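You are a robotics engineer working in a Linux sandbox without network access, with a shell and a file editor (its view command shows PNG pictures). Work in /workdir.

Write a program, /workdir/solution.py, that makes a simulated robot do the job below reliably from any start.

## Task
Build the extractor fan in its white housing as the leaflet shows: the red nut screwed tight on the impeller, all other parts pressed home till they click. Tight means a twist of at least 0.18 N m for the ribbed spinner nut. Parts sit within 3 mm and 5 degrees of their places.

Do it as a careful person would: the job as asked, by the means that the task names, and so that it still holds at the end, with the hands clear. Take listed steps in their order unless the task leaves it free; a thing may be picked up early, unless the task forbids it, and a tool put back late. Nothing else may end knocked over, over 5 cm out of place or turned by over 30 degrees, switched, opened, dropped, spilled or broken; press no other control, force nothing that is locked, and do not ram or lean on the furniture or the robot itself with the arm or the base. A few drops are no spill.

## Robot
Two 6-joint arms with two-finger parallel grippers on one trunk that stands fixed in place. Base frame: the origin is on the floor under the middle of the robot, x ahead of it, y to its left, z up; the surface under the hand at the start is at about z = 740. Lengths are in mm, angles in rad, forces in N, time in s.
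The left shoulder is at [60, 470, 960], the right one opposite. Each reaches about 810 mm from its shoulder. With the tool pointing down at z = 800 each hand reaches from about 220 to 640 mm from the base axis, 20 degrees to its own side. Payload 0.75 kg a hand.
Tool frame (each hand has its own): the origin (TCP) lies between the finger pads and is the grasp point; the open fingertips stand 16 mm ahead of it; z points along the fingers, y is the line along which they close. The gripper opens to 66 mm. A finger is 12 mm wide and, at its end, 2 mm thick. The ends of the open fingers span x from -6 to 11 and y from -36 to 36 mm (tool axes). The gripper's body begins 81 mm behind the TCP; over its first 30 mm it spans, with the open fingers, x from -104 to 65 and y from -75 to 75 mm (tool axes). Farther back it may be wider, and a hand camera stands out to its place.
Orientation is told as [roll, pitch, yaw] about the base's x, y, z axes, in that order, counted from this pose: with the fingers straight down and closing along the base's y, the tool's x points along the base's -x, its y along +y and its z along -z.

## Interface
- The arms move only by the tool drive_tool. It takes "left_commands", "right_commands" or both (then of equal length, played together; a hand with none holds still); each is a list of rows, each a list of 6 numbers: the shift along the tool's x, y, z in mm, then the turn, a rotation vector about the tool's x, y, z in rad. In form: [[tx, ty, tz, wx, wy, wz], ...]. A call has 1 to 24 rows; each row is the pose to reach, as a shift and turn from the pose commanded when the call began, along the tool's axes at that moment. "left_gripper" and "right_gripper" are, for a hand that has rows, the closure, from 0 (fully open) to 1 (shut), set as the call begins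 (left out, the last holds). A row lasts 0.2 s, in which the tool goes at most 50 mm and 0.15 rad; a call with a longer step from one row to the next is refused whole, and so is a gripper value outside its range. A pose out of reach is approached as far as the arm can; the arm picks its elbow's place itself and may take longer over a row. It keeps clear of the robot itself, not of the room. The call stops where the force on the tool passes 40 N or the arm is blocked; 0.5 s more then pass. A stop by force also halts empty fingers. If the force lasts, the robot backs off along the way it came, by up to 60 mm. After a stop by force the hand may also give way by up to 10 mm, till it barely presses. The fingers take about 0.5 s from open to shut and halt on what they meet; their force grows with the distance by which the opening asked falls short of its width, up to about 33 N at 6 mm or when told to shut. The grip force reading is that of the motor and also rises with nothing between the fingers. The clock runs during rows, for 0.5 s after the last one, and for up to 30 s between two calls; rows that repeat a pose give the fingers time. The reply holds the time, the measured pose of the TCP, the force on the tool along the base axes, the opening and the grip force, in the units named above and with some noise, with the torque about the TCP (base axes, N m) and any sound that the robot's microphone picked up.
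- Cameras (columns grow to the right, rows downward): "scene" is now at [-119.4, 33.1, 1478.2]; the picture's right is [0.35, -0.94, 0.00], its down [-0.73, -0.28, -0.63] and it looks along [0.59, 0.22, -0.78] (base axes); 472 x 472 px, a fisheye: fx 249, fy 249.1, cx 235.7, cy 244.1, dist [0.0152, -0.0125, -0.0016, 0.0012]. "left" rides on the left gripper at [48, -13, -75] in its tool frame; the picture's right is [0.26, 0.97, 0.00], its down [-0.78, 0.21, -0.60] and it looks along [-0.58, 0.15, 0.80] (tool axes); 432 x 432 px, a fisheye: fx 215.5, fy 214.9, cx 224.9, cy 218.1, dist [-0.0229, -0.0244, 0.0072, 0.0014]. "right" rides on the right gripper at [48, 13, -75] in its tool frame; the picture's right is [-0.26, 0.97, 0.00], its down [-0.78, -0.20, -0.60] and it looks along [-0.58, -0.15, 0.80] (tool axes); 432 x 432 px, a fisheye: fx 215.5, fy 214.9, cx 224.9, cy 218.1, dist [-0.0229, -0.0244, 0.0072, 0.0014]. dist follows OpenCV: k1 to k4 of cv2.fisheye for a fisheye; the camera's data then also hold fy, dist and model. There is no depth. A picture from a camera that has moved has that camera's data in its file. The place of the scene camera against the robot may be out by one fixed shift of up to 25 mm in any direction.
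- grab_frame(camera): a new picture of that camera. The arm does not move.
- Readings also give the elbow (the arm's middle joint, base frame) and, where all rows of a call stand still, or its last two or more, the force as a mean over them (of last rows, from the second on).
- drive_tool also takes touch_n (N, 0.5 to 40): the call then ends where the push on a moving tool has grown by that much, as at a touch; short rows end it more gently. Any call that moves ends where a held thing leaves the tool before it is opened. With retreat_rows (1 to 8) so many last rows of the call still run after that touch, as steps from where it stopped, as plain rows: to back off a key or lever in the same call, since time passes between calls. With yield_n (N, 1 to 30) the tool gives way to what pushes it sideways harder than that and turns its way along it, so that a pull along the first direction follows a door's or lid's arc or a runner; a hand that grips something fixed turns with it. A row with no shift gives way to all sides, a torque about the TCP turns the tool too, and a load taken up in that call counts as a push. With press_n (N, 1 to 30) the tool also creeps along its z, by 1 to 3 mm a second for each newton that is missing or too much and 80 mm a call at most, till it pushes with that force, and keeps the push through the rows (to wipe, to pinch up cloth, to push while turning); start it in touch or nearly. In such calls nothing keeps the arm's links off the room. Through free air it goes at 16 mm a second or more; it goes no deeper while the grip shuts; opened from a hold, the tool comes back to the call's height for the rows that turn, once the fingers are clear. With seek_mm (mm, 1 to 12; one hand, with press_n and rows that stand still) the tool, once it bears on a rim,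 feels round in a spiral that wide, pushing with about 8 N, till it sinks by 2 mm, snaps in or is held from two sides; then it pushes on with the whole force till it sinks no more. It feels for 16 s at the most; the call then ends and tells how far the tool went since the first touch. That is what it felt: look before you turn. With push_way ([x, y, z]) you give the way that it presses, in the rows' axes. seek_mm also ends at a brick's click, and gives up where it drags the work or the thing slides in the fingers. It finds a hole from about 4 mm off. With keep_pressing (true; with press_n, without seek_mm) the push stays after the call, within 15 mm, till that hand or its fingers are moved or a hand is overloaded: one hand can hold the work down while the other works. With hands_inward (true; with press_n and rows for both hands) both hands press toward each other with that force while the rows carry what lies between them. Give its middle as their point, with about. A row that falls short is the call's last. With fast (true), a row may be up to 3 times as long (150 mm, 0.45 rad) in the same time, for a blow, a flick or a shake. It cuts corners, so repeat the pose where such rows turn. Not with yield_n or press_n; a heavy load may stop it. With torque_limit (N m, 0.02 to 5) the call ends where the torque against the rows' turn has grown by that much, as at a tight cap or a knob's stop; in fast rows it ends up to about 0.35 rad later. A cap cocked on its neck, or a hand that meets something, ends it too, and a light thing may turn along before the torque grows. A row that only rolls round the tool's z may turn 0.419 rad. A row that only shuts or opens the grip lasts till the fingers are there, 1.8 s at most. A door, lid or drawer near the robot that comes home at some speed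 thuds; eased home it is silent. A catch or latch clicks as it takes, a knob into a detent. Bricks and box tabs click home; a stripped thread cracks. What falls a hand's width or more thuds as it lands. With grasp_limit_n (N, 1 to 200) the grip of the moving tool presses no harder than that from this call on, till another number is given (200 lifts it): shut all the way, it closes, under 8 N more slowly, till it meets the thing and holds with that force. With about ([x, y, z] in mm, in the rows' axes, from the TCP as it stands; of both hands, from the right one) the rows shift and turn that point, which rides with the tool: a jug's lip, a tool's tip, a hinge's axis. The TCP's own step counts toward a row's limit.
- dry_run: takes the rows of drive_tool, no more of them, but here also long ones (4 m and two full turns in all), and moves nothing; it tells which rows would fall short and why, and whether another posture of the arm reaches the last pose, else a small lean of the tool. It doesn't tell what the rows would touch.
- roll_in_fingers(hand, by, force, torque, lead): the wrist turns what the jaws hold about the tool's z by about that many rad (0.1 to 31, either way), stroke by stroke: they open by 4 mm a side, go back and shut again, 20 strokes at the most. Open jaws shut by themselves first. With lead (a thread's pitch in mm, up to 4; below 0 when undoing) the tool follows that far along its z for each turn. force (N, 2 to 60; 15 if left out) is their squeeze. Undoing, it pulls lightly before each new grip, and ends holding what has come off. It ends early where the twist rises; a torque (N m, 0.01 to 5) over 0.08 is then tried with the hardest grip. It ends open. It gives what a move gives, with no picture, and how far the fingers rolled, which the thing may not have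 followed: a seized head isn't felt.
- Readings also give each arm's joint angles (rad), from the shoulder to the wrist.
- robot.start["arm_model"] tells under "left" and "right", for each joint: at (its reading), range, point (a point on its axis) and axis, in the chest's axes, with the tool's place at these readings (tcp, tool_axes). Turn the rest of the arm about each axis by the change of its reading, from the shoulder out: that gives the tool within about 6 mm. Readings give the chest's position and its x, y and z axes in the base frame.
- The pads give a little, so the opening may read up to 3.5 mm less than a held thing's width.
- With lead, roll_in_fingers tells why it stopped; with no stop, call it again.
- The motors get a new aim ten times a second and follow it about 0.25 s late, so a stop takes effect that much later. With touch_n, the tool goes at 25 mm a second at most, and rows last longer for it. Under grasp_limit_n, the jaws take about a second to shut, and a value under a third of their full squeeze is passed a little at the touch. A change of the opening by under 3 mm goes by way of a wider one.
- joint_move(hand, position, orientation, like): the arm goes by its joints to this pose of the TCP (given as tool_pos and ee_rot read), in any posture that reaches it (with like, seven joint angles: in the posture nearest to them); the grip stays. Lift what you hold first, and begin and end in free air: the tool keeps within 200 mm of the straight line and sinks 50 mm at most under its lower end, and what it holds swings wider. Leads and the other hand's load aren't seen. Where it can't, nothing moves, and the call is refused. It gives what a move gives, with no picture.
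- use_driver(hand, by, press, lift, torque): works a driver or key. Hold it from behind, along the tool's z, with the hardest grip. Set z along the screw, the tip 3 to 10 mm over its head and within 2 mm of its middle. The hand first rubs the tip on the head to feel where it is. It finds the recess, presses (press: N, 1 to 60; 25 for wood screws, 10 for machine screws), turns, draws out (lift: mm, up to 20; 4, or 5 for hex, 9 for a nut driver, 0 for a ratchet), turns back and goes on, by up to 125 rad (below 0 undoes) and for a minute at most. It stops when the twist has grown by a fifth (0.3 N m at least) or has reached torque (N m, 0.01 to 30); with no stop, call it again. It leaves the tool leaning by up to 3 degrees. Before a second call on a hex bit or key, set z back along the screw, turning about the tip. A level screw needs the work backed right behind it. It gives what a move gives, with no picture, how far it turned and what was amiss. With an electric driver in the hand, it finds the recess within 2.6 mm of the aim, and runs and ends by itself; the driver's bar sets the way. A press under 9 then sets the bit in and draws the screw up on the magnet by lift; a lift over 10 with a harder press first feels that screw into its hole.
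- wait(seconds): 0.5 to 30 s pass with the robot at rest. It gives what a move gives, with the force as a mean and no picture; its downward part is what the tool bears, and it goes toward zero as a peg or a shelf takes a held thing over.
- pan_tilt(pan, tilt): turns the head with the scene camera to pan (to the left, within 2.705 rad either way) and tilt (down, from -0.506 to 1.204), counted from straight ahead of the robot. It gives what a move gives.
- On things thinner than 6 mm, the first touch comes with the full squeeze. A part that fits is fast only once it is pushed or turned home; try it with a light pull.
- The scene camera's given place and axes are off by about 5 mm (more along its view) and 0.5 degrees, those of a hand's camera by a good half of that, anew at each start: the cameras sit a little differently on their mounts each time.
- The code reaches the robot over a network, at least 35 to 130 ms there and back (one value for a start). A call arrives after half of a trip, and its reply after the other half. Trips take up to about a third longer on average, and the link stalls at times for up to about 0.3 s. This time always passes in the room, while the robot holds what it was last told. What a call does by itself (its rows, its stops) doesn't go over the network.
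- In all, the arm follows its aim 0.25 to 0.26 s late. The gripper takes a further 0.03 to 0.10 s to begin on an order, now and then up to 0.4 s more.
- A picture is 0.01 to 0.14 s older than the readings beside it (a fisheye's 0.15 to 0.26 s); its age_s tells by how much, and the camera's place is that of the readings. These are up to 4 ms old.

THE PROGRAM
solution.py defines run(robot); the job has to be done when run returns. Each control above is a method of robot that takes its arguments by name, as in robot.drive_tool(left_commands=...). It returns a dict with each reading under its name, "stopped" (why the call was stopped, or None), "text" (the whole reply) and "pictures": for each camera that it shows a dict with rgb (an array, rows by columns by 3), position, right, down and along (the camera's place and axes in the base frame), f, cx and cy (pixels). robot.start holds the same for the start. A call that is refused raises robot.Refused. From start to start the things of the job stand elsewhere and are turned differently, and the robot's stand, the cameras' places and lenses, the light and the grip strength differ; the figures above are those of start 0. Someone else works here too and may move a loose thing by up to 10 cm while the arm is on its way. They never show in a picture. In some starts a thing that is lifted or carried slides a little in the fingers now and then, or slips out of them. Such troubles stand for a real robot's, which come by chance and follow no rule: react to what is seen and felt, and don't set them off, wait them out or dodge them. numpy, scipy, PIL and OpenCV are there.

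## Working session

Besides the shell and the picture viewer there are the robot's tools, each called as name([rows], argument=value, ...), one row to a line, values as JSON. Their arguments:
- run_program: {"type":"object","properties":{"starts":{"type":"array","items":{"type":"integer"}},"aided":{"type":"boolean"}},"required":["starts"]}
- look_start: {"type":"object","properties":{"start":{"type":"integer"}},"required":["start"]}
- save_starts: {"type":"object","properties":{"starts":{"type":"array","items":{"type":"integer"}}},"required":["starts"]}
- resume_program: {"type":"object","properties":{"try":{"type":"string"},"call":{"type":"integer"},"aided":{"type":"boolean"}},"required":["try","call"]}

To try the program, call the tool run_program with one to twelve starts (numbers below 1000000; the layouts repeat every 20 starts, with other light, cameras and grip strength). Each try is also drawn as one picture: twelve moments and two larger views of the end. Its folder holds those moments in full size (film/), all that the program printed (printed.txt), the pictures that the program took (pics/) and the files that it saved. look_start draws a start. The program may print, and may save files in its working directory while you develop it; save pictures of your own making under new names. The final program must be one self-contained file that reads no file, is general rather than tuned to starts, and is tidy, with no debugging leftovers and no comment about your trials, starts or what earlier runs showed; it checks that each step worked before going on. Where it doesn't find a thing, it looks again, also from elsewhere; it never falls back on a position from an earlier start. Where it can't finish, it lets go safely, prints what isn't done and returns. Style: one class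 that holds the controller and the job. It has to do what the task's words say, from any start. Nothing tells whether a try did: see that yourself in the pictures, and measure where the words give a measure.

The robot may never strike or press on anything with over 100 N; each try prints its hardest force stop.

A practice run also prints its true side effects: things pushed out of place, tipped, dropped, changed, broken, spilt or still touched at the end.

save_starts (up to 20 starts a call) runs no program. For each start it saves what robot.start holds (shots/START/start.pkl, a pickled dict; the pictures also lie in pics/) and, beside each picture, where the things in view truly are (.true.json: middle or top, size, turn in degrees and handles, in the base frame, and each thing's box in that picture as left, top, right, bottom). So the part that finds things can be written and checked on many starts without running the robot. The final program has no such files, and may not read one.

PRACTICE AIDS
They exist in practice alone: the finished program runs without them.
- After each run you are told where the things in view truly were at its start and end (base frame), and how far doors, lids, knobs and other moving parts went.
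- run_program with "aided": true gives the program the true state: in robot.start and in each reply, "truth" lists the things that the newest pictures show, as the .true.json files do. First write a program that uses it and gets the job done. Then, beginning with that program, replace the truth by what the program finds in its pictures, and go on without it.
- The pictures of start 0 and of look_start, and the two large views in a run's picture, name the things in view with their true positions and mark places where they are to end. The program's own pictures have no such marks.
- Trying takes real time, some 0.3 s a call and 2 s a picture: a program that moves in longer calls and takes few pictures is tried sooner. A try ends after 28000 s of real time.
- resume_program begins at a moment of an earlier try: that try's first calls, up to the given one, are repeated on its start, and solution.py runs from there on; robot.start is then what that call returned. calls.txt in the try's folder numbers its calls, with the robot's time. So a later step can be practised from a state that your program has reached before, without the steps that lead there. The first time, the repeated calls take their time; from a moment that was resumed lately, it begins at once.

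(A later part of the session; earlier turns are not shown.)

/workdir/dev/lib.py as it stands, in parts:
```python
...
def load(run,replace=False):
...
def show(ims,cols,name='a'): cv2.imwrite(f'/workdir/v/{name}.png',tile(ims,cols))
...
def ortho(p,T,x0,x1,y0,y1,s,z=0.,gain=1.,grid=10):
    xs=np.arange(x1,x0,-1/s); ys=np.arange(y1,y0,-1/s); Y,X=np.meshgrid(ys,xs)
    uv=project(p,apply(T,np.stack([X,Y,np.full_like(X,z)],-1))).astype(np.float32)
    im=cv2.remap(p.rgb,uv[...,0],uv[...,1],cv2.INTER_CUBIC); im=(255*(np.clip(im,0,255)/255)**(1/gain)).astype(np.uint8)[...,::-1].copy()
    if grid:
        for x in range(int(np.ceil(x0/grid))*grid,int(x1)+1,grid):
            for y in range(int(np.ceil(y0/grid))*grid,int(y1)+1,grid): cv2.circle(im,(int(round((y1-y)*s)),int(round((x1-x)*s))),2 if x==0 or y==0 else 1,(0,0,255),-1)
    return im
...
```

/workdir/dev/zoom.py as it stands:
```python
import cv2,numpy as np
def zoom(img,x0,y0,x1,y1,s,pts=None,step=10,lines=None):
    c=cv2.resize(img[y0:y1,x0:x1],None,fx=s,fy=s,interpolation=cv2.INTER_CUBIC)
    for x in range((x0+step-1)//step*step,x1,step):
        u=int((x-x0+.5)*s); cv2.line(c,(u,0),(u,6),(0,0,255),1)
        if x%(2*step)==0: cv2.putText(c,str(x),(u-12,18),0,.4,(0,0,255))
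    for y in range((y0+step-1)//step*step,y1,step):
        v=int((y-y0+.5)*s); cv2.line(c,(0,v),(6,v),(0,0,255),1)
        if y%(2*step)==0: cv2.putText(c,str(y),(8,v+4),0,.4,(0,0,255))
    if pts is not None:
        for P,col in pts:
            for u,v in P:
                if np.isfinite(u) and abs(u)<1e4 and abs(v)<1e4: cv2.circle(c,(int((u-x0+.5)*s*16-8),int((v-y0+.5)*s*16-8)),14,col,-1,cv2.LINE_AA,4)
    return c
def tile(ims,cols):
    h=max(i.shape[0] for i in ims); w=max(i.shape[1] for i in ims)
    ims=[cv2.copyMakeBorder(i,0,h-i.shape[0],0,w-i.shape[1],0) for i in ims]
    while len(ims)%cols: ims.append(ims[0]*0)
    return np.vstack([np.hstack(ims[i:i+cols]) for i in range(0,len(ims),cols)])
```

```bash
cd /workdir && cat src/e_seeing.py src/f_handling.py
```

```text
    # ------------------------------------------------------------ seeing and calibrating

    def look(self, hand):
        """A picture from a hand at rest, with the camera's true pose and both hands as things that hide others."""
        arm = self.arms[hand]
        self.call('wait', seconds=.5)
        picture = make_picture(self.call('grab_frame', camera=hand)['pictures'][hand])
        picture.hand, picture.q = hand, arm.q.copy()
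        picture.pose = self.tool(hand) @ arm.mount
        picture.blockers = [(body, T, 1.5) for body, T in self.hand_bodies(hand)[:2] + self.hand_bodies(OTHER[hand])]
        self.note('picture', picture)
        return picture

    def viewpoint(self, hand, target, distance, axes, below=0.):
        """The tool pose with these axes whose camera sees `target` from that far, `below` degrees under its axis."""
        camera = pose(axes) @ self.arms[hand].mount
        sight = rotation(np.radians(below) * axes[:, 1]) @ camera[:3, 2]
        return pose(axes, target - distance * sight - camera[:3, 3])

    def sight_housing(self, picture, rough):
        """Fits the housing in a picture and keeps the camera's pose against it for the calibration."""
        T, loose = self.housing, np.array([30, 30, 30, .2, .2, .2])
        if rough:
            edges, pixels = slide_into_place(picture, HOUSING, T, 44, (-.1, -.05, 0, .05, .1), (.92, 1, 1.08))
            if pixels is None:
                return False
            T = pose_from_pixels(picture, edges.points, pixels, T, np.array([3, 3, 3, .006, .006, .006]))
        found = fit([picture], HOUSING, T, loose, (10, 7, 5, 3, 2, 2) if rough else (6, 4, 2.5, 2))
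        self.note('housing', picture.hand, found.share, found.count)
        if found.share < .45 or found.count < 80:
            return False
        noise = np.linalg.inv(found.information + np.diag(loose ** -2)) + np.diag([.2] * 3 + [.001] * 3) ** 2
        self.sightings.append(Record(hand=picture.hand, q=picture.q, seen=inverse(picture.pose) @ found.pose,
                                     whiten=np.linalg.cholesky(np.linalg.inv(noise)).T))
        return True

    def calibrate(self):
        """Fits joint offsets, camera mounts and the housing's pose to all sightings."""
        spread = np.r_[30, 30, 4, .05, np.tile([.03, .02, .04, .08, .08, .08, 2, 2, 2, .006, .006, .006], 2)]
        sagged = [self.true_angles(s.hand, s.q, 0.) for s in self.sightings]

        def unpack(x):
            housing = pose(rot_z(x[3]), x[:3] + [575, 0, TABLE + PLATE])
            return housing, {hand: (x[at:at + 6], MOUNT[hand] @ from_twist(x[at + 6:at + 12]))
                             for hand, at in zip(HANDS, (4, 16))}

        def errors(x):
            housing, arms = unpack(x)
            return np.array([s.whiten @ to_twist(inverse(forward(s.hand, q + arms[s.hand][0]) @ arms[s.hand][1] @ s.seen)
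                                                 @ housing) for s, q in zip(self.sightings, sagged)])

        x, trust = np.zeros(len(spread)), np.ones(len(self.sightings))
        for turn in range(6):
            error = errors(x)
            slope = np.stack([(errors(x + nudge) - error) * 1e3 for nudge in np.diag(spread) * 1e-3], -1)
            if turn > 1:
                trust = 1 / np.sqrt(1 + norm(error) ** 2 / 25)
            slope = (slope * trust[:, None, None]).reshape(-1, len(x))
            pull = slope.T @ (error * trust[:, None]).ravel() + x / spread
            x = x - spread * np.linalg.solve(slope.T @ slope + np.eye(len(x)), pull)
        self.housing, arms = unpack(x)
        for hand, arm in self.arms.items():
            arm.offset, arm.mount = arms[hand]
        self.note('calibrated', x[:4], np.degrees(x[4:10]), x[10:13], np.degrees(x[16:22]), x[22:25], norm(error))

    def rest(self, hand):
        self.go(hand, pose(leaning(-20 * SIDE[hand], 10), [400, 330 * SIDE[hand], 980]), OPENING)

    def learn_arms(self):
        """Looks at the housing from many sides with each hand, and calibrates on that."""
        views = ((40, 20, 0, 300), (5, 15, 10, 260), (40, 25, 0, 190), (75, 20, -10, 230), (40, 5, -25, 220),
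                 (10, 30, 0, 170), (45, 35, 20, 210), (70, 10, 15, 190), (35, 10, 0, 170))
        for hand in HANDS:
            self.reset_aim(hand)
            self.rest(hand)
        for hand in HANDS:
            side = SIDE[hand]
            for number, (heading, lean, sway, distance) in enumerate(views):
                goal = self.viewpoint(hand, self.housing[:3, 3], distance, leaning(-side * heading, lean, side * sway))
                goal[2, 3] = max(goal[2, 3], TABLE + PLATE + 70)
                while not self.reachable(hand, goal):
                    goal[:2, 3] += 5 * unit(SHOULDER[hand] - goal[:3, 3])[:2]
                self.follow(hand, self.way(hand, self.tool(hand), goal, 35.))
                if self.sight_housing(self.look(hand), rough=number < 5):
                    self.calibrate()
            self.rest(hand)

    # ------------------------------------------------------------ finding things

    def hiders(self, ignore=()):
        """What may hide a part from a camera."""
        return [(body, T, 1.) for name, T in self.places.items() if name not in ignore
                for body in MODELS[name].bodies or [MODELS[name].hull]]

    def spot(self, pictures, name, places):
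        """Searches these places on the table for a part; notes where it stands, if the pictures leave no doubt."""
        model = MODELS[name]
        for picture in pictures:
            if picture.classes is None:
                picture.blockers = picture.blockers + [(HOUSING.hull, self.housing, 3.)]
                picture.classes = colour_classes(picture, TABLE)
        yaws = np.arange(-6, 6) * np.pi / 12 if model.period == np.pi else [0]
        score, T = search(pictures, model, places, yaws, 1)[0]
        guesses = [T @ start for start in model.starts] + ([self.places[name]] if name in self.places else [])
        found = max((self.refine(pictures, name, guess, (8, 6, 4, 2.5, 1.5), rise=1.) for guess in guesses),
                    key=lambda option: option.count * option.share)
        self.note('spot', name, score, found.share, found.count, found.pose)
        if score < .2 or found.share < .3:
            return False
        self.places[name] = found.pose
        return True

    def refine(self, pictures, name, T, reaches=(5, 3, 2, 1.5), rise=2.):
        """Fits a part that stands on the table."""
        model = MODELS[name]
        spread = np.array([6, 6, rise, 1e-6, 1e-6, .3 if model.period else 1e-6])
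        prior = pose(T[:3, :3], np.r_[T[:2, 3], TABLE])
        return fit(pictures, model, T, spread, reaches, self.hiders([name]), prior)

    def survey(self, hand, names):
        """Looks over one side of the table from above."""
        side, pictures = SIDE[hand], []
        for place, heading, lean in (((400, 300, 1000), 10, -10), ((470, 380, 980), 10, 0), ((400, 250, 1000), 50, -10)):
            self.go(hand, pose(leaning(-side * heading, lean), np.multiply(place, [1, side, 1])), OPENING)
            pictures.append(self.look(hand))
        for name in names:
            self.places.pop(name, None)
        places = grid(np.arange(280, 850, 4.), np.arange(-60, 580, 4.) * side, TABLE)
        return all([self.spot(pictures, name, places) for name in names])

    def align(self, picture, blockers):
        """Corrects a picture's camera pose by what it shows of the housing."""
        found = fit([picture], HOUSING, self.housing, np.array([1, 1, 1, .004, .004, .004]), (5, 3, 2, 1.5), blockers)
        self.note('align', picture.hand, found.share, found.count, to_twist(inverse(self.housing) @ found.pose) * [1, 1, 1, 57, 57, 57])
        if found.count > 40:
            picture.pose = self.housing @ inverse(found.pose) @ picture.pose

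    def watch(self, hand, target, busy):
        """Brings a hand to where its camera sees `target`, clear of the other hand at the poses `busy`."""
        worker = self.arms[OTHER[hand]]
        others = [(body, T) for T in busy for body in finger_bodies(OPENING) + HAND_BODIES] + self.obstacles()
        others += [(MODELS[worker.part].hull, T @ worker.held) for T in busy if worker.part]
        for distance in (170, 200, 230, 270):
            for heading, lean in product((60, 75, 45, 90, 30), (37, 45, 30, 20)):
                goal = self.viewpoint(hand, target, distance, leaning(-SIDE[hand] * heading, lean), 12)
                if self.reachable(hand, goal) and self.room(goal, OPENING, others) > 22:
                    self.note('watch', hand, distance, heading, lean)
                    self.go(hand, goal, OPENING)
                    return self.bear(hand)
        self.rest(hand)

    def measure(self, name, T, cameras, spread):
        """Fits a part near pose T in new pictures, as seen against the housing; None if it isn't there."""
        model = MODELS[name]
        pictures = [self.look(camera) for camera in cameras]
        for picture in pictures:
            self.align(picture, [(model.hull, T, 4.)] + self.hiders([name]))
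        spread = np.array(spread) * [1, 1, 1, 1, 1, model.period > 0]
        found = fit(pictures, model, T, spread, (8, 5, 3, 2, 1.5), self.hiders([name]))
        self.note('measure', name, found.share, found.count, to_twist(inverse(T) @ found.pose) * [1, 1, 1, 57, 57, 57],
                  inverse(self.housing) @ found.pose)
        return found.pose if found.share > .4 and found.count > 12 else None

    def measure_held(self, hand):
        """Finds how a part sits in the fingers."""
        arm = self.arms[hand]
        self.bear(hand)
        found = self.measure(arm.part, self.tool(hand) @ arm.held, [OTHER[hand], hand], [4, 4, 4, .06, .06, .06])
        if found is not None:
            arm.held = inverse(self.tool(hand)) @ found
        return found is not None

    # ------------------------------------------------------------ picking up and putting down

    def plan_grip(self, hand, name, fitting=True):
        """The best grip on a part where it stands, and with `fitting` one that serves at its seat too; or None."""
        job, place = JOBS[name], self.places[name]
        obstacles, toward = self.obstacles([name]), bearing(hand, place[:3, 3])
        square = MODELS[name].period == np.pi
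        if square:
            along = toward + wrap(np.degrees(yaw_of(place)) - toward, 180)
            headings = [(along + turn, abs(turn) / 3) for turn in range(-24, 25, 6)]
        else:
            headings = [(toward + turn, abs(turn) / 25) for turn in range(-70, 71, 10)]
        options = []
        for (heading, cost), (rank, lean), spare in product(headings, enumerate(job.leans), (34, 18)):
            part = pose(rot_z(np.radians(heading)), place[:3, 3])
            goal = pose(leaning(heading, lean), apply(part, job.corner) - leaning(heading, lean) @ TIP)
            if self.reachable(hand, goal):
                grip = Record(goal=goal, width=min(job.across + spare, OPENING),
                              held=inverse(goal) @ (part if square else place))
                room = self.room(goal, grip.width, obstacles)
                if room > 0:
                    options.append((cost + rank - spare / 10 - 4 * min(room, 9), grip))
        return next((grip for _, grip in sorted(options, key=lambda option: option[0])
                     if not fitting or self.seat_for(hand, name, grip.held) is not None), None)

    def pose_for(self, hand, name, held, place, ignore=()):
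        """A held part's pose at a place, turned so that the arm reaches it best and has room there; or None."""
        upright = pose(held[:3, :3].T)
        for turn in (0, 12, -12, 24, -24, 40, -40):
            T = pose(rot_z(np.radians(bearing(hand, place) + turn - heading_of(upright))), place)
            if self.suits(hand, name, T @ inverse(held), ignore):
                return T

    def suits(self, hand, name, tool, ignore=()):
        """Whether the hand reaches this pose easily and can let go of the part there."""
        obstacles = self.obstacles([name, 'motor', 'impeller', *ignore])
        return (self.reachable(hand, tool, bend=.3) and self.reachable(hand, shift(z=30) @ tool)
                and self.room(tool, min(JOBS[name].across + 16, OPENING), obstacles) > 1)

    def seat_for(self, hand, name, held):
        """A held part's pose in the fan, or None if the hand can't put it there with this grip."""
        seat = self.housing @ shift(*JOBS[name].seat)
        if MODELS[name].period != np.pi:
            return self.pose_for(hand, name, held, seat[:3, 3], ['housing'] * (JOBS[name].seat[2] < 0))
        if self.suits(hand, name, seat @ inverse(held)):
            return seat

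    def pick(self, hand, name, fitting=True):
        """Goes to a part, making sure on the way that it is still there, and grips it."""
        arm, job = self.arms[hand], JOBS[name]
        for _ in range(4):
            first = self.plan_grip(hand, name, fitting)
            if not first:
                break
            self.go(hand, shift(z=70) @ first.goal, OPENING)
            pictures = [self.look(hand)]
            around = grid(np.arange(-120, 121, 3.), np.arange(-120, 121, 3.), 0) + [*self.places[name][:2, 3], TABLE]
            if not self.spot(pictures, name, around):
                del self.places[name]
                break
            grip = self.plan_grip(hand, name, fitting)
            if not grip or norm(grip.goal[:3, 3] - first.goal[:3, 3]) > 25:
                continue
            relative = inverse(self.places[name]) @ grip.goal
            self.go(hand, shift(z=30) @ grip.goal, grip.width)
            for height in (6, 0):
                pictures.append(self.look(hand))
                found = self.refine(pictures, name, self.places[name])
                self.note('near', name, found.share, found.count, self.refine(pictures[-1:], name, found.pose).share, found.pose)
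                self.places[name] = found.pose
                if height:
                    self.move(hand, shift(z=height) @ found.pose @ relative)
            self.settle(hand, self.places[name] @ relative, across=1., along=1., turn=.02)
            self.bear(hand, width=job.across + 10, rest=0)
            self.set_jaws(hand, 0, 3, grasp_limit_n=200)
            self.note('gripped', name, arm.width)
            if abs(arm.width - job.across + 2) < 3:
                gripped = self.places.pop(name) @ relative @ grip.held
                arm.part, arm.gripped, arm.held = name, arm.width, inverse(self.tool(hand)) @ gripped
                arm.held[1, 3] = grip.held[1, 3]
                return
            self.set_jaws(hand, grip.width)
        raise Setback(f'the {name} could not be picked up')

    def fetch(self, name):
        """Takes a part in the hand that fits it, by way of a handier place if need be. Gives its seat."""
        hand = JOBS[name].hand
        if not self.plan_grip(hand, name):
            helper = next((helper for helper in (hand, OTHER[hand]) if self.plan_grip(helper, name, False)), None)
            if not helper:
                raise Setback(f'the {name} stands where no hand can take it')
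            self.rest(OTHER[helper])
            self.pick(helper, name, False)
            self.put_down(helper)
            self.rest(helper)
        self.pick(hand, name)
        return self.seat_for(hand, name, self.arms[hand].held)

    def release(self, hand):
        """Lets go of the held part where it is, and lifts the hand off it."""
        arm = self.arms[hand]
        self.bear(hand)
        name, arm.part = arm.part, None
        self.places[name] = self.tool(hand) @ arm.held
        self.set_jaws(hand, min(JOBS[name].across + 16, OPENING))
        self.move(hand, shift(z=35) @ self.tool(hand))

    def put_down(self, hand):
        """Stands the held part on a free spot that both hands reach."""
        arm = self.arms[hand]
        size = norm(MODELS[arm.part].hull.corners[:, :2]).max()
        spots = grid((400, 370, 430), (0, 40, -40, 80, -80, 140 * SIDE[hand]), TABLE)
        places = (self.pose_for(hand, arm.part, arm.held, spot) for spot in spots
                  if min(distance(body, T, spot[None] + [0, 0, 10]) for body, T in self.obstacles()) > size + 40)
        place = next((place for place in places if place is not None), None)
        if place is None:
            raise Setback(f'there is no room to put the {arm.part} down')
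        self.go(hand, shift(z=25) @ place @ inverse(arm.held), speed=25)
        self.approach(hand, place, 5, within=2.)
        self.lower(hand, place, -4, 2., step=2.)
        self.release(hand)

    # ------------------------------------------------------------ putting in

    def offset(self, hand, seat):
        """How far the held part is shifted and turned from its seat."""
        return to_twist(inverse(seat) @ self.tool(hand) @ self.arms[hand].held)

    def step_to(self, hand, part, force=None):
        """One short move that takes the held part to a pose, bearing down with `force` if that is given."""
        arm = self.arms[hand]
        return self.follow(hand, [self.motor_angles(hand, part @ inverse(arm.held), arm.q)], force=force)

    def approach(self, hand, seat, height, within=.7, turn=.012):
        """Brings the held part down, or up, to `height` above its seat, and lines it up there."""
        arm = self.arms[hand]
        if self.offset(hand, seat)[2] > height + 9:
            self.move(hand, shift(z=height + 6) @ seat @ inverse(arm.held), speed=10)
        self.step_to(hand, shift(z=height + .4 * max(self.offset(hand, seat)[2] - height, 0)) @ seat)
        return self.settle(hand, shift(z=height) @ seat @ inverse(arm.held), within, turn=turn, point=arm.held[:3, 3])

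    def lower(self, hand, seat, until, limit, force=0., step=3.):
        """Lowers the held part toward its seat till it is at height `until`, snaps in, or bears `limit` N."""
        height, heard = self.offset(hand, seat)[2], len(self.sounds)
        for _ in range(40):
            moved = self.step_to(hand, shift(z=height - (step if force < 6 else 1)) @ seat, force)
            before, height = height, self.offset(hand, seat)[2]
            self.note('lower', force, self.offset(hand, seat) * [1, 1, 1, 57, 57, 57], self.arms[hand].width)
            if not moved or height < until or self.snapped(heard):
                break
            if before - height < .3 * step:
                if force >= limit:
                    break
                force = min(force + max(2.5, force / 4), limit)
            elif before - height > .8 * step:
                force = max(force - 2.5, 0)
        return height

    def snapped(self, since):
        """Whether a catch has taken, and not let go again, since so many sounds had been heard."""
        return [sound for sound in self.sounds[since:] if sound != 'thud'][-1:] in (['snap'], ['click'])

    def present(self, hand, seat):
        """Holds the part over its seat, where both cameras measure it."""
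        arm = self.arms[hand]
        height = JOBS[arm.part].hover
        hover = shift(z=height) @ seat @ inverse(arm.held)
        self.watch(OTHER[hand], apply(seat, [0, 0, height]), [hover, seat @ inverse(arm.held)])
        self.go(hand, hover, speed=25)
        self.settle(hand, hover, across=2, along=3, turn=.03, tries=3)
        if not self.measure_held(hand):
            raise Setback(f'the {arm.part} was not seen in the fingers')

    def insert(self, hand, seat, limit):
        """Feels the held part past the rim of its seat and pushes it on with up to `limit` N."""
        rim, heard = JOBS[self.arms[hand].part].rim, len(self.sounds)
        for aside in ((0, 0), (0, 0), (1.5, 0), (-1.5, 0), (0, 1.5), (0, -1.5)):
            self.approach(hand, seat @ shift(*aside), rim + 3)
            if self.lower(hand, seat @ shift(*aside), rim - 4, 5.) < rim - 4 or self.snapped(heard):
                if not self.snapped(heard):
                    self.lower(hand, seat, -6, limit)
                return
        raise Setback(f'the {self.arms[hand].part} did not go into its seat')

    def press(self, hand, point, axes, width=0., limit=22.):
        """Presses straight down on a point with the fingertips, `width` apart, till something snaps in."""
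        arm, heard = self.arms[hand], len(self.sounds)
        goal, seat = pose(axes, point - axes @ TIP), pose(None, point)
        self.go(hand, shift(z=22) @ goal, width)
        arm.held = inverse(goal) @ seat
        self.approach(hand, seat, 5, within=1.)
        self.lower(hand, seat, -6, limit)
        self.bear(hand)
        self.move(hand, shift(z=25) @ self.tool(hand))
        return self.snapped(heard)
```

```bash
cd /workdir && cat src/g_job.py dev/hooks.py dev/e10.py lg.sh dev/lib.py; ls dev
```

```text
    # ------------------------------------------------------------ the nut

    def nut_grip(self, hand, axis, turn):
        """The tool pose around the nut on the shaft, `turn` degrees off the arm's own direction."""
        axes = leaning(bearing(hand, axis) + turn, 50)
        return pose(axes, axis + 3 * unit(axes[:, 2] * [1, 1, 0]) - axes @ TIP)

    def arc(self, hand, axis, degrees, rise=0.):
        """A path that turns the hand about a vertical line."""
        start, path = self.tool(hand), [self.arms[hand].q]
        for part in np.linspace(0, 1, int(abs(degrees) / 5.5) + 2)[1:]:
            T = shift(z=rise * part) @ turned(start, rot_z(np.radians(degrees * part)), axis)
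            path.append(self.motor_angles(hand, T, path[-1]))
        return path[1:]

    def stroke(self, hand, height, torque=None):
        """Turns the nut on by one stroke, lightly or, with `torque`, firmly. Tells whether that twist was reached."""
        first, last = (-6, -36) if torque else (32, -32)
        axis = apply(self.housing @ shift(*JOBS['nut'].seat), [0, 0, height + 2])
        goal, tool = self.nut_grip(hand, axis, first), self.tool(hand)
        self.follow(hand, self.arc(hand, axis, heading_of(goal) - heading_of(tool), (goal - tool)[2, 3]))
        self.settle(hand, goal, 1.2, 1.2, .02 if torque else .04, tries=4)
        self.bear(hand, 1., width=0, grasp_limit_n=7.5)
        if torque:
            self.bear(hand, 4.)
            self.set_jaws(hand, 0, 2, grasp_limit_n=200)
        self.follow(hand, self.arc(hand, axis, last - first), force=4. if torque else 2.,
                    **({'torque_limit': torque} if torque else {}))
        reached = 'torque' in self.stop
        self.note('stroke', torque, reached, self.arms[hand].width, apply(self.tool(hand), TIP) - axis)
        self.set_jaws(hand, 34, 1)
        return reached

    def nut_height(self, height):
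        """How far the nut on the shaft still stands off the impeller."""
        seat = self.housing @ shift(*JOBS['nut'].seat)
        found = self.measure('nut', seat @ shift(z=height), HANDS, [2, 2, 3, .02, .02, 0])
        if found is None or norm((found - seat)[:2, 3]) > 3:
            self.places.pop('nut', None)
            raise Setback('the nut is not on the shaft')
        self.places['nut'] = found
        return (found - seat)[2, 3]

    def fit_nut(self, name):
        hand, heard = JOBS[name].hand, len(self.sounds)
        seat = self.fetch(name)
        self.present(hand, seat)
        self.set_jaws(hand, 0, 3, grasp_limit_n=1.5)
        self.measure_held(hand)
        self.approach(hand, seat, 13, .5)
        for _ in range(2):
            self.lower(hand, seat, 6.5, 0, step=1.5)
        self.arms[hand].part = None
        self.set_jaws(hand, 34, 2)
        height = self.nut_height(8.)
        self.note('checkpoint', 'nuton')
        for _ in range(20):
            strokes = int(np.clip(height / .25, 1, 6))
            for count in range(strokes):
                self.stroke(hand, height - .2 * count)
            before, height = height, self.nut_height(height - .2 * strokes)
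            if height < .4 or (height < 1.5 and before - height < .05 * strokes):
                break
        for _ in range(2):
            self.stroke(hand, 0.)
        self.note('checkpoint', 'nutdown')
        stops = 0
        for _ in range(24):
            stops += self.stroke(hand, 0., .15 if stops < 2 else .35) or stops >= 2
            self.note('nut', _nut(self))
            if stops == 5:
                break
        self.nut_height(0.)
        self.move(hand, shift(z=35) @ self.tool(hand))

    # ------------------------------------------------------------ the job

    def fit_part(self, name):
        job, heard = JOBS[name], len(self.sounds)
        hand = job.hand
        seat = self.fetch(name)
        self.present(hand, seat)
        self.note('checkpoint', name + 'over')
        self.insert(hand, seat, job.limit)
        self.release(hand)
        self.places[name] = seat
        self.measure(name, seat, HANDS, [3, 3, 3, .05, .05, .05])
        if name != 'impeller' and not self.snapped(heard):
            self.note('checkpoint', name + 'in')
            top = apply(seat, [0, job.corner[1], MODELS[name].hull.corners[:, 2].max()])
            self.press(hand, top, leaning(bearing(hand, top) + 20 * SIDE[hand], 42))
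            self.measure(name, seat, HANDS, [3, 3, 3, .05, .05, .05])
        self.note('RESULT', name, self.snapped(heard))

import sys as _sys, pickle as _pickle, traceback as _tb, time as _time, base64 as _b64
np.set_printoptions(precision=2,suppress=True,linewidth=220,legacy='1.25')
_LOG=open('log.txt','w'); _PICS=[]
def _fmt(a):
    if isinstance(a,np.ndarray) and a.shape==(4,4): return 'T'+str(np.round(np.r_[a[:3,3],np.degrees(to_twist(a)[3:])],1))
    if isinstance(a,(float,np.floating)): return '%.2f'%a
    return str(a).replace('\n','')
def _state(b): return {k:v for k,v in vars(b).items() if k not in('robot','reply')}
def _note(self,*a):
    if a[0]=='picture':
        p=a[1]; p.index=len(_PICS); _PICS.append(p); p.tools={h:self.tool(h) for h in HANDS}; p.places=dict(self.places); p.held={h:(x.part,x.held) for h,x in self.arms.items()}; a=('picture',p.index,p.hand)
    if a[0]=='checkpoint':
        self.call('wait',seconds=.5); _pickle.dump((self.robot.n,_state(self)),open('ck_%s.pkl'%a[1],'wb'))
    _LOG.write('%.1f c%d '%(self.reply['time'],getattr(self.robot,'n',0))+' '.join(_fmt(x) for x in a)+'\n'); _LOG.flush()
FanBuilder.note=_note
class _Count:
    def __init__(s,r): s._r=r; s.n=0; s.start=r.start; s.Refused=r.Refused; s.replies=[]
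    def __getattr__(s,k):
        f=getattr(s._r,k)
        def g(**kw):
            r=f(**kw); s.n+=1
            s.replies.append((k,kw,{a:b for a,b in r.items() if a!='pictures'}))
            extra=[l for l in r['text'].split('\n') if not any(l.startswith(w) for w in ('left','right','time','chest','head','taken','stops so','waited'))]
            if extra: _LOG.write('   c%d !! %s\n'%(s.n,' | '.join(extra)[:300]))
            if k=='grab_frame' and r.get('truth'):
                T=r['truth']['things'] if isinstance(r['truth'],dict) else r['truth']
                now={(t['name'],*t['centre'],t['yaw'],t['tilt']) for t in T}; new=now-getattr(_Count,'seen',set()); _Count.seen=now|getattr(_Count,'seen',set())
                if new and s.n>8: _LOG.write('   truth '+'; '.join('%s %d %d %d y%d t%d'%((t[0].replace('fan ','').replace(' module','').replace('ribbed spinner ','').replace('grille ',''),)+t[1:]) for t in sorted(new))+'\n')
            return r
        return g
def _dump(b):
    pics=[{k:(v.astype(np.uint8) if k=='rgb' else None if k=='classes' else v) for k,v in vars(p).items() if not k.startswith('_')} for p in _PICS]
    _pickle.dump(dict(pics=pics,replies=b.robot.replies,state=_state(b)),open('dump.pkl','wb'))
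def run(robot):
    b=FanBuilder(_Count(robot))
    if _RESUME:
        _Count.seen={(t['name'],*t['centre'],t['yaw'],t['tilt']) for t in robot.start.get('truth') or []}
        b.robot.n,st=_pickle.loads(_b64.b64decode(_RESUME)); b.__dict__.update(st); b.take_reading(robot.start)
    try: experiment(b)
    except Exception: _LOG.write(' '.join('%s:%d'%(f.name,f.lineno) for f in _tb.extract_tb(_sys.exc_info()[2]))+' Error '+repr(_sys.exc_info()[1])+'\n'); print(_tb.format_exc()[-120:])
    _LOG.flush(); _dump(b)
def _nut(b,h='right'):
    T={t['name']:t for t in b.robot.grab_frame(camera=h).get('truth') or []}
    g=lambda n:T[n]['yaw'] if n in T else float('nan')
    n,m,i=g('ribbed spinner nut'),g('fan motor'),g('fan impeller')
    return 'n%.0f m%.0f i%.0f D%.0f z%s'%(n,m,i,(n-m+180)%360-180,T.get('ribbed spinner nut',{}).get('foot_top_z',[0])[0])
def experiment(b):
    if not _RESUME:
        b.learn_arms()
        b.survey('right',('cover','nut','capacitor','timer','switch')); b.rest('right')
        b.survey('left',('motor','impeller','stand'))
        b.note('checkpoint','survey')
    for name in ('capacitor','timer','switch','cover'):
        if name in b.done: continue
        (b.fit_nut if name=='nut' else b.fit_part)(name)
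        b.done.append(name); b.note('checkpoint',name)
#!/bin/bash
grep -v -E "housing (left|right)|picture|calibrated| go |align|watch${2:+|$2}" /workdir/runs/$1*/log.txt | cut -d' ' -f2- | tr -s ' ' | cut -c1-190
import sys,glob,pickle,os
sys.path.insert(0,'/workdir/dev')
open('/tmp/all.py','w').write(''.join(open(f).read() for f in sorted(glob.glob('/workdir/src/[a-y]_*.py'))));exec(compile(open('/tmp/all.py').read(),'/tmp/all.py','exec'))
from zoom import tile
np.set_printoptions(precision=2,suppress=True,linewidth=200,legacy='1.25')
def load(run,replace=False):
    d=pickle.load(open(glob.glob(f'/workdir/runs/{run}*')[0]+'/dump.pkl','rb'))
    P=[Record(**p) for p in d['pics']]
    for p in P: p.rgb=p.rgb.astype(np.float32)
    b=FanBuilder.__new__(FanBuilder); b.__dict__.update(d['state']); d['b']=b
    if replace:
        for p in P:
            if hasattr(p,'hand'): p.tool=forward(p.hand,b.true_angles(p.hand,p.q)); p.pose=p.tool@b.arms[p.hand].mount
    return P,d
def view(p,centre,half,size=400,up=(0,0,1),marks=(),gain=1.):
    """pinhole crop looking at centre, half-size in mm, upright"""
    eye=p.pose[:3,3]; z=unit(np.asarray(centre,float)-eye); x=unit(np.cross(z,up)); y=np.cross(z,x); dist=norm(np.asarray(centre)-eye)
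    u=(np.arange(size)+.5-size/2)/(size/2)*half
    X=np.asarray(centre)+u[None,:,None]*x+u[:,None,None]*y
    uv=project(p,X).astype(np.float32)
    im=cv2.remap(p.rgb,uv[...,0],uv[...,1],cv2.INTER_CUBIC)
    im=np.clip(255*(np.clip(im,0,255)/255)**(1/gain),0,255).astype(np.uint8)[...,::-1].copy()
    for pts,col in marks:
        d=np.asarray(pts)-eye
        if not len(d): continue
        d=d/(d@z)[:,None]*dist
        for a,b in zip(d@x,d@y):
            if abs(a)<half and abs(b)<half: cv2.circle(im,(int((a/half+1)*size/2*16-8),int((b/half+1)*size/2*16-8)),12,col,-1,cv2.LINE_AA,4)
    cv2.putText(im,'%s%d d%d'%(getattr(p,'hand','s')[0],getattr(p,'index',0),dist),(2,12),0,.45,(0,255,255))
    return im
def show(ims,cols,name='a'): cv2.imwrite(f'/workdir/v/{name}.png',tile(ims,cols))
def outline(p,model,T,col=(0,255,0),blockers=(),spacing=2.):
    return (apply(T,edge_points(p,model,T,blockers,spacing).points),col)
def crop_ray(p,centre,half,u,v,size=400):
    eye=p.pose[:3,3]; z=unit(np.asarray(centre,float)-eye); x=unit(np.cross(z,(0,0,1))); y=np.cross(z,x)
    return eye,unit(np.asarray(centre)+((u%size)/size*2-1)*half*x+((v%size)/size*2-1)*half*y-eye)
def tri(rs):
    A=sum(np.eye(3)-np.outer(d,d) for e,d in rs); b=sum((np.eye(3)-np.outer(d,d))@e for e,d in rs); X=np.linalg.solve(A,b)
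    return X,np.array([norm(np.cross(X-e,d)) for e,d in rs])
def on_axis(ray,xy,r=0.):
    """height where the ray meets the near side of a vertical cylinder (r=0: the axis)"""
    e,d=ray; t=(np.asarray(xy)-e[:2])@d[:2]/(d[:2]@d[:2])-r/norm(d[:2]); return (e+t*d)[2]
def on_z(ray,z):
    e,d=ray; return e+d*(z-e[2])/d[2]
def fit_dims(make,x0,pics,T,spread,free=None,reaches=(3,2,1.5,1.5),cam=.003,blockers=(),hold=2.):
    """fits model dimensions (dict) with the pose and small camera turns"""
    x=dict(x0); free=list(x) if free is None else free; pics=[Record(**vars(p)) for p in pics]; told=[p.pose.copy() for p in pics]; T0=T.copy()
    for reach in reaches:
        m=make(x); E=[match_edges(p,edge_points(p,m,T,blockers,2.),reach) for p in pics]
        rows=[];res=[];W=[]; n=len(free)+6+3*len(pics)
        for i,(p,e) in enumerate(zip(pics,E)):
            err=edge_error(p,e,T); J=np.zeros((len(err),n))
            for k,key in enumerate(free):
                e2=edge_points(p,make({**x,key:x[key]+.15}),T,blockers,.25); e1=edge_points(p,m,T,blockers,.25)
                from scipy.spatial import cKDTree
                f=lambda ee:(lambda j:((ee.pixels[j]-e.pixels)*e.normal).sum(1))(cKDTree(np.c_[ee.points,ee.normal*3,ee.colour*3]).query(np.c_[e.points,e.normal*3,e.colour*3])[1])
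                J[:,k]=np.clip((f(e2)-f(e1))/.15,-4,4)
            for k in range(6): J[:,len(free)+k]=(err-edge_error(p,e,T@from_twist(np.eye(6)[k]*1e-4)))/1e-4
            for k in range(3):
                q=Record(**vars(p)); q.pose=p.pose@from_twist(np.eye(6)[3+k]*1e-4); J[:,len(free)+6+3*i+k]=(err-edge_error(q,e,T))/1e-4
            rows.append(J);res.append(err);W.append(e.weight/(1+(err/(reach/3))**2))
        J=np.vstack(rows);r=np.concatenate(res);W=np.concatenate(W)
        sp=np.r_[[hold]*len(free),np.maximum(spread,1e-6),[cam]*3*len(pics)]
        cur=np.r_[[x[k]-x0[k] for k in free],to_twist(inverse(T0)@T),np.concatenate([to_twist(inverse(a)@p.pose)[3:] for a,p in zip(told,pics)])]
        Hs=J.T@(J*W[:,None])+np.diag(sp**-2.); dx=np.linalg.solve(Hs,J.T@(W*r)-cur/sp**2)
        for k,key in enumerate(free): x[key]+=dx[k]
        T=T@from_twist(dx[len(free):len(free)+6])
        for i,p in enumerate(pics): p.pose=p.pose@from_twist(np.r_[0,0,0,dx[len(free)+6+3*i:][:3]])
    sd=np.sqrt(np.diag(np.linalg.inv(Hs)))
    print(' '.join('%s=%.2f(%.2f)'%(k,x[k],s) for k,s in zip(free,sd)),'| at',T[:3,3],'yaw %.1f'%np.degrees(yaw_of(T)),'rms %.2f'%np.sqrt((W*r*r).sum()/W.sum()))
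    return x,T,pics
def ortho(p,T,x0,x1,y0,y1,s,z=0.,gain=1.,grid=10):
    xs=np.arange(x1,x0,-1/s); ys=np.arange(y1,y0,-1/s); Y,X=np.meshgrid(ys,xs)
    uv=project(p,apply(T,np.stack([X,Y,np.full_like(X,z)],-1))).astype(np.float32)
    im=cv2.remap(p.rgb,uv[...,0],uv[...,1],cv2.INTER_CUBIC); im=(255*(np.clip(im,0,255)/255)**(1/gain)).astype(np.uint8)[...,::-1].copy()
    if grid:
        for x in range(int(np.ceil(x0/grid))*grid,int(x1)+1,grid):
            for y in range(int(np.ceil(y0/grid))*grid,int(y1)+1,grid): cv2.circle(im,(int(round((y1-y)*s)),int(round((x1-x)*s))),2 if x==0 or y==0 else 1,(0,0,255),-1)
    return im
import json
def truth(start):
    T={}
    for f in glob.glob(f'/workdir/shots/{start%20}/pics/*.true.json'):
        for t in json.load(open(f))['things']: T[(t['name'],tuple(t['centre']))]=t
    out={}
    for key,nm in (('motor','motor'),('impeller','impeller'),('nut','nut'),('capac','capacitor'),('timer','timer'),('switch','switch'),('cover','cover'),('grille','slat')):
        L=sorted([t for (n,c),t in T.items() if key in n],key=lambda t:t['centre'][0])
        for i,t in enumerate(L): out[nm+(str(i) if nm=='slat' else '')]=pose(rot_z(np.radians(t['yaw']+90)),[*t['centre'][:2],t['foot_top_z'][0]])
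    return out
ba.py
ba0.pkl
ba1.pkl
ba2.py
cal.py
e1.py
e10.py
e2.py
e3.py
e4.py
e5.py
e6.py
e7.py
e8.py
e9.py
geo.py
hooks.py
kin.py
lib.py
lib0.py
sheet.py
t1.py
t10.py
t11.py
t12.py
t2.py
t3.py
t4.py
t5.py
t6.py
t7.py
t8.py
t9.py
tab.py
tr.py
vh.py
vis.py
zoom.py
```

```bash
cd /workdir && ./lg.sh 029_start0 'settled' | sed -n 1,200p | cut -c1-170; cat dev/t7.py; cat dev/t11.py; cat dev/vh.py
```

```text
c69 spot cover 0.95 0.78 373 T[ 505.6 -215.5 740.7 -0. -0. -25.6]
c69 spot nut 1.00 0.49 19 T[ 574.5 -437.7 740.1 0. 0. 0. ]
c69 spot capacitor 0.94 0.73 32 T[ 569.1 -365.4 740.2 -0. 0. 0. ]
c69 spot timer 0.96 0.71 30 T[ 674.1 -318.9 739.9 -0. 0. 19.8]
c69 spot switch 0.85 0.89 32 T[ 709.8 -269.2 740.2 0. 0. 171.7]
c79 spot motor 0.61 0.68 122 T[428.3 153.3 740.5 0. -0. 0. ]
c79 spot impeller 0.92 0.75 177 T[625. 201.7 740.2 -0. -0. 32.8]
c79 spot stand 0.76 0.78 613 T[552.4 329.3 741.4 -0. -0. 4.8]
c80 checkpoint survey
c84 spot capacitor 1.00 0.88 36 T[ 569.1 -365.8 740.4 -0. -0. 0. ]
c88 near capacitor 0.81 77 0.87 T[ 568.9 -365.9 740.7 -0. -0. 0. ]
c91 near capacitor 0.75 118 0.89 T[ 568.8 -365.9 740.7 -0. -0. 0. ]
c94 gripped capacitor 16.40
c102 lower 0.00 [-0.23 -0.51 3.03 -0.1 0.12 -0.16] 16.40
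c103 lower 0 [ 2.12 0.98 2.34 0.13 0.07 -0.16] 16.40
c104 lower 0 [ 2.39 1.23 2.21 0.32 -0.01 -0.49] 16.40
c105 lower 2.00 [ 1.93 0.89 2.08 0.19 -0.07 -0.39] 16.40
 truth capacitor 408 1 752 y-91 t0
c112 spot capacitor 1.00 0.85 34 T[402.9 -0. 740.4 0. -0. -0. ]
c115 near capacitor 0.63 59 0.89 T[402.7 0.5 741.5 0. -0. 0. ]
c118 near capacitor 0.62 98 0.92 T[402.7 0.8 741.8 -0. -0. 0. ]
c122 gripped capacitor 16.40
 truth capacitor 580 71 836 y-54 t1
 truth capacitor 580 70 836 y-54 t1
c132 measure capacitor 0.63 33 [ 0.27 -1.99 0.99 0.35 0.19 0. ] T[ 0.3 70.9 20.2 0.6 0.3 36. ]
c133 checkpoint capacitorover
c137 lower 0.00 [-0.19 -0.35 9.01 -0.26 0.1 0.05] 16.40
c138 lower 0.00 [-0.35 -0.81 7.89 -0.17 0.03 0.14] 16.40
c139 lower 0.00 [-0.13 -1.03 7.68 -0.33 -0.03 0.09] 16.40
c140 lower 2.50 [ 0.02 -0.67 7.4 -0.23 0.02 0.02] 16.40
c141 lower 5.00 [0.52 0.49 5.53 0.03 0.12 0.01] 16.40
c142 lower 5.00 [0.8 0.84 5.02 0.03 0.11 0.13] 16.40
c151 lower 0.00 [-0.1 -0.37 7.32 -0.02 -0.1 -0.32] 16.40
c152 lower 0.00 [-0.11 -0.56 7.2 -0.11 -0.15 -0.19] 16.40
c153 lower 2.50 [ 0.04 -0.49 6.78 -0.36 0.21 0.44] 16.40
c154 lower 5.00 [0.58 1.4 5.4 0.25 0.07 0.47] 16.40
c155 lower 5.00 [0.74 1.33 5.22 0.23 0.26 0.4 ] 16.40
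c165 lower 0.00 [ 0.23 -0.96 8.12 -0.23 0.17 0.11] 16.40
c166 lower 0.00 [-0.27 -0.99 7.59 -0.17 0.03 0.25] 16.40
c167 lower 2.50 [-0.51 -0.5 6.55 -0.29 0.3 -0.14] 16.40
c168 lower 2.50 [-0.2 -0.14 6.22 0.06 0.05 0.02] 16.40
c169 lower 5.00 [ 0.06 0.24 5.37 -0.02 0.23 -0.22] 16.40
c173 lower 0.00 [-0.11 -0.15 8.52 -0.19 0.42 0.29] 16.40
c174 lower 0.00 [ 0.98 0.25 7.53 -0.13 0.24 0.08] 16.40
c175 lower 0.00 [0.9 0.33 7.52 0.01 0.19 0.17] 16.40
c176 lower 2.50 [ 0.94 0.17 7.33 -0.11 0.17 -0.08] 16.40
c177 lower 5.00 [ 0.89 0.54 6.8 -0.13 0.25 0.35] 16.40
c187 lower 0.00 [-0.41 0.35 8.29 -0.13 -0.1 0.17] 16.40
c188 lower 0 [-0.69 -0.16 7.31 -0.05 0.03 0.07] 16.40
c189 lower 0 [-0.58 -1.07 7.4 -0.36 0.02 -0.07] 16.40
c190 lower 2.50 [-0.65 -0.86 7.2 -0.28 0.16 0.22] 16.40
c191 lower 5.00 [ 0.17 0.17 5.15 -0.05 0.32 0.04] 16.40
c192 lower 5.00 [ 0.41 0.69 4.01 -0.1 0.14 0.19] 16.40
 c193 !! heard: snap
c193 lower 5.00 [ 0.55 0.44 2.69 0.2 -0.37 -0.17] 16.40
 truth capacitor 580 73 819 y-50 t3
c200 measure capacitor 0.28 22 [ 0.36 1.27 -1.13 -0.25 0.25 0. ] T[-0.5 73.4 -1.1 -0.3 0.2 36.1]
c200 RESULT capacitor True
c201 checkpoint capacitor
c204 spot timer 1.00 0.61 37 T[ 671.2 -320.5 739.4 -0. -0. 19. ]
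c207 near timer 0.46 63 0.61 T[ 673. -319.9 737.7 -0. -0. 19. ]
c210 near timer 0.43 96 0.60 T[ 673.1 -319.6 737.8 -0. -0. 19.9]
c213 gripped timer 14.80
 truth timer 582 -70 841 y-90 t1
 truth timer 582 -71 841 y-90 t1
c223 measure timer 0.74 55 [ 1.14 -0.72 2.82 0.53 0.7 0.32] T[ 2.4 -71.4 23.3 0.7 0.6 0.3]
c224 checkpoint timerover
c234 lower 0.00 [-0.02 -0.6 8.84 0.12 -0.13 -0.24] 14.80
c235 lower 0.00 [ 0.55 -0.17 7.29 0.18 -0.06 0.15] 14.80
c236 lower 0.00 [ 0.57 -0.16 6.95 -0.12 -0.41 -0.01] 14.80
c237 lower 2.50 [ 0.44 -0.17 4.73 0.07 -0.3 0.19] 14.80
c238 lower 2.50 [ 0.32 -0.26 4.66 -0.12 -0.29 0.11] 14.80
 c239 !! heard: snap
c239 lower 5.00 [ 0.12 -0.3 1.88 -0.2 -0.12 0.04] 14.80
 truth timer 580 -72 819 y-90 t1
c246 measure timer 0.44 51 [ 1. -0.94 -0.16 -0.68 -1.74 -0.77] T[ 1. -73.1 -0.2 -0.7 -1.7 -0.8]
c246 RESULT timer True
c247 checkpoint timer
c250 spot switch 0.71 0.65 36 T[ 708. -270.9 739.2 -0. 0. 179.8]
c253 near switch 0.62 79 0.72 T[ 708.2 -270.7 738.9 -0. 0. 179.4]
c256 near switch 0.62 131 0.57 T[ 707.7 -270.4 739.4 0. -0. -179.9]
c259 gripped switch 26.80
 truth switch 511 0 837 y-90 t0
c269 measure switch 0.49 36 [ 1.45 -0.74 -1.34 -0.11 -0.56 -0.16] T[-69.6 -0.7 18.7 -0. -0.8 -0.3]
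c270 checkpoint switchover
c273 lower 0.00 [-0.6 -0.08 6.36 0.08 -0.03 0.17] 26.80
c274 lower 0 [-0.38 0.03 5.86 0.31 -0.06 -0.13] 26.80
c275 lower 2.50 [-0.52 0.04 4.39 -0.02 -0.15 0.04] 26.80
c276 lower 2.50 [-0.28 0.27 3.29 -0.15 -0.08 0.12] 26.80
c277 lower 2.50 [-0.56 0.3 2.27 0.09 0.08 -0. ] 26.80
c278 lower 0.00 [-0.54 0.14 2.4 -0.02 -0.1 -0.07] 26.80
c279 lower 2.50 [-0.58 0.22 2.19 -0.06 -0.03 0.18] 26.80
 c280 !! heard: snap
c280 lower 5.00 [-0.65 0.27 -0.68 0.07 -0.06 -0.24] 26.80
 truth switch 508 0 818 y-90 t0
c287 measure switch 0.47 48 [-2.81 0.93 -0.14 1.31 0.79 -3.07] T[-74.9 0.9 -0.1 1.3 0.8 -3.1]
c287 RESULT switch True
c288 checkpoint switch
c291 spot cover 1.00 0.94 206 T[ 505.1 -213.3 741.3 -0. -0. -25.5]
c294 near cover 0.79 353 0.86 T[ 505.2 -213.1 741.2 -0. -0. -25.6]
c297 near cover 0.80 551 0.81 T[ 504.8 -212.8 741.3 -0. -0. -25.6]
c301 gripped cover 35.60
 truth cover 580 -1 853 y-90 t0
c311 measure cover 0.59 234 [ 1.13 -0.59 0.54 0.4 -0.24 0.23] T[-0.4 -1.2 26.9 0.1 0.1 0.3]
c312 checkpoint coverover
c319 lower 0.00 [ 0.27 0.1 11.88 0.02 0.1 0.2 ] 35.60
c320 lower 0 [ 0.13 0.66 9.58 0.23 0.06 -0.02] 35.60
c321 lower 0 [-0.61 -0.18 3.19 0. 0.1 -0.27] 35.60
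c322 lower 0.00 [-0.07 0.7 2. 0.33 -0.1 -0.04] 35.60
c323 lower 0.00 [-0.03 0.56 1.75 0.29 -0.1 -0.07] 35.60
 c324 !! heard: snap
c324 lower 2.50 [-0.32 0.12 0.26 0.13 0.08 -0.22] 35.60
 truth cover 580 0 827 y-90 t0
c331 measure cover 0.55 270 [-0.51 -0.55 0.01 0.03 -0.16 0. ] T[-0.5 -0.6 0. 0. -0.2 0. ]
c331 RESULT cover True
c332 checkpoint cover
import json,glob,numpy as np
for s in range(20):
    T={}
    for f in glob.glob(f'shots/{s}/pics/*.true.json'):
        for t in json.load(open(f))['things']: T[(t['name'],tuple(t['centre']))]=t
    o=[]
    for key,sh in (('motor',1),('impeller',1),('nut',-1),('capac',-1),('timer',-1),('switch',-1),('cover',-1),('stand',1)):
        L=[t for (n,c),t in T.items() if key in n]
        if key=='stand':
            L=sorted([t for (n,c),t in T.items() if 'grille' in n],key=lambda t:t['centre'][0])[-1:]
        if not L: o.append(' '*20); continue
        t=L[0]; c=t['centre']; d=np.hypot(c[0]-60,c[1]-470*sh)
        o.append(('%3d,%4d y%3d d%3d'%(c[0],c[1],t['yaw']+90,d)) if key not in('motor','impeller','nut','capac') else '%3d,%4d d%3d'%(c[0],c[1],d))
    print('%2d'%s,' | '.join(x.strip().ljust(13) for x in o))
from lib import *
import time
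def layout(s):
    T={}
    for f in glob.glob(f'/workdir/shots/{s}/pics/*.true.json'):
        for t in json.load(open(f))['things']: T[t['name']]=t
    out={}
    for key in ('motor','impeller','nut','capacitor','timer','switch','cover'):
        for n,t in T.items():
            if key in n: out[key]=pose(rot_z(np.radians(t['yaw']+90)),[*t['centre'][:2],TABLE])
    return out
if __name__=='__main__':
  b=FanBuilder.__new__(FanBuilder); b.arms={h:Record(offset=np.zeros(6)) for h in HANDS}; b.housing=shift(578,0,805)
  for s in range(20):
    b.places=layout(s); o=[]; t=time.time()
    for name in ('motor','impeller','nut','capacitor','timer','switch','cover'):
        if name not in b.places: o.append(' '*17); continue
        h=JOBS[name].hand; g=b.plan_grip(h,name); tag=name[0]
        if not g: h='right'; g=b.plan_grip(h,name,False); tag='*'
        try:
            if not g: raise Setback
            g.room=b.room(g.goal,g.width,b.obstacles([name])); lean=np.degrees(np.arccos(-g.goal[2,2]))
            ref=np.degrees(yaw_of(b.places[name])) if MODELS[name].period==np.pi else bearing(h,g.goal[:3,3])
            o.append('%s l%2.0f h%+3.0f w%2d r%2.0f'%(tag,lean,heading_of(g.goal)-ref,g.width,g.room))
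        except Setback: o.append(name[0]+' ---------------')
        b.places[name]=b.housing@shift(*JOBS[name].seat)
    print('%2d'%s,'|'.join(o),'%.1f'%(time.time()-t))
# vh.py run half cols idx... : crops around held/placed part; idx may be i:name
from lib import *
P,d=load(sys.argv[1]); b=d['b']; half=float(sys.argv[2]); cols=int(sys.argv[3]); ims=[]
for a in sys.argv[4:]:
    i,*n=a.split(':'); p=P[int(i)]
    if n: name=n[0]; T=next((q.places[name] for q in P[int(i)+1:]+[b] if name in q.places),None) if len(n)<2 else p.places[name]
    else:
        h=[h for h in HANDS if p.held[h][0]][0]; name=p.held[h][0]
        later=[q for q in P[int(i)+1:] if q.held[h][0]==name and abs(q.held[h][1]-p.held[h][1]).max()>0]
        T=p.tools[h]@(later[0].held[h][1] if later else b.arms[h].held if b.arms[h].part==name else p.held[h][1])
    m=MODELS[name]; c=apply(T,[0,0,m.hull.corners[:,2].max()/2])
    ims.append(view(p,c,half,1500//max(cols,3),marks=[outline(p,m,T,spacing=4),outline(p,HOUSING,b.housing,(255,0,255),spacing=4)]))
show(ims,cols)
```

View /workdir/start0/pics/000_scene.png

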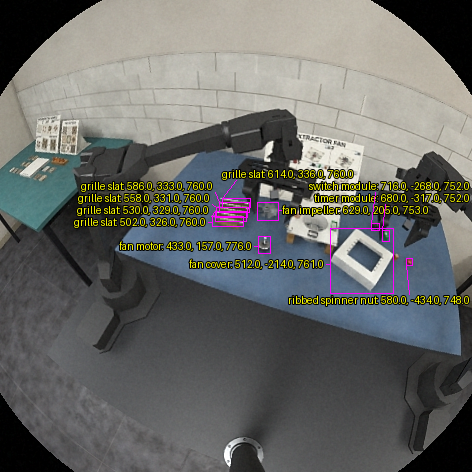

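```bash
cd /workdir && grep -E "picture" runs/029_start0/log.txt | tail -8; python3 dev/t7.py | cut -c100-; cat > dev/t13.py <<'E'
from lib import *
P,d=load('029_start0'); b=d['b']
H=b.housing
ims=[]
for p in P[-2:]:
    ims.append(ortho(p,H,-100,100,-100,100,3.5,z=42))
show(ims,2)
E
cd dev && python3 t13.py
```

```text
353.6 c287 picture 47 right
359.1 c291 picture 48 right
362.0 c294 picture 49 right
364.5 c297 picture 50 right
381.4 c309 picture 51 left
382.6 c311 picture 52 right
400.7 c329 picture 53 left
401.9 c331 picture 54 right
 0 d686 | 512,-214 y-25 d519 | 614, 336 y  5 d569
15 d655 | 529,-256 y -5 d515 | 635, 387 y 27 d580
 9 d612 | 588,-229 y  4 d580 | 651, 326 y-31 d608
21 d666 | 511,-204 y-14 d523 | 603, 330 y-13 d560
26 d690 | 551,-243 y 14 d540 | 628, 345 y-25 d581
   | 523,-222 y  9 d525 | 649, 414 y 32 d591
24 d543 | 535,-255 y  1 d521 | 654, 389 y 10 d599
27 d674 | 537,-240 y  6 d529 | 517, 360 y 13 d470
31 d723 | 575,-225 y 16 d570 | 661, 370 y -1 d609
12 d661 | 588,-231 y 22 d579 | 675, 375 y -9 d622
33 d673 | 552,-248 y -3 d539 | 529, 379 y 23 d477
11 d641 | 513,-229 y  0 d513 | 509, 326 y -3 d471
-4 d626 | 550,-216 y  5 d551 | 586, 327 y-21 d545
-3 d686 | 540,-247 y  3 d529 | 553, 369 y 25 d503
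14 d598 | 513,-213 y-19 d520 | 659, 394 y  3 d603
 7 d587 | 560,-236 y -3 d552 | 543, 351 y 20 d497
 5 d676 | 569,-244 y 11 d556 | 547, 346 y 21 d502
-4 d731 | 522,-216 y  8 d527 | 555, 397 y 12 d500
23 d726 | 456,-220 y 13 d468 | 523, 341 y-19 d480
10 d707 | 451,-218 y 36 d465 | 615, 330 y-24 d572
```

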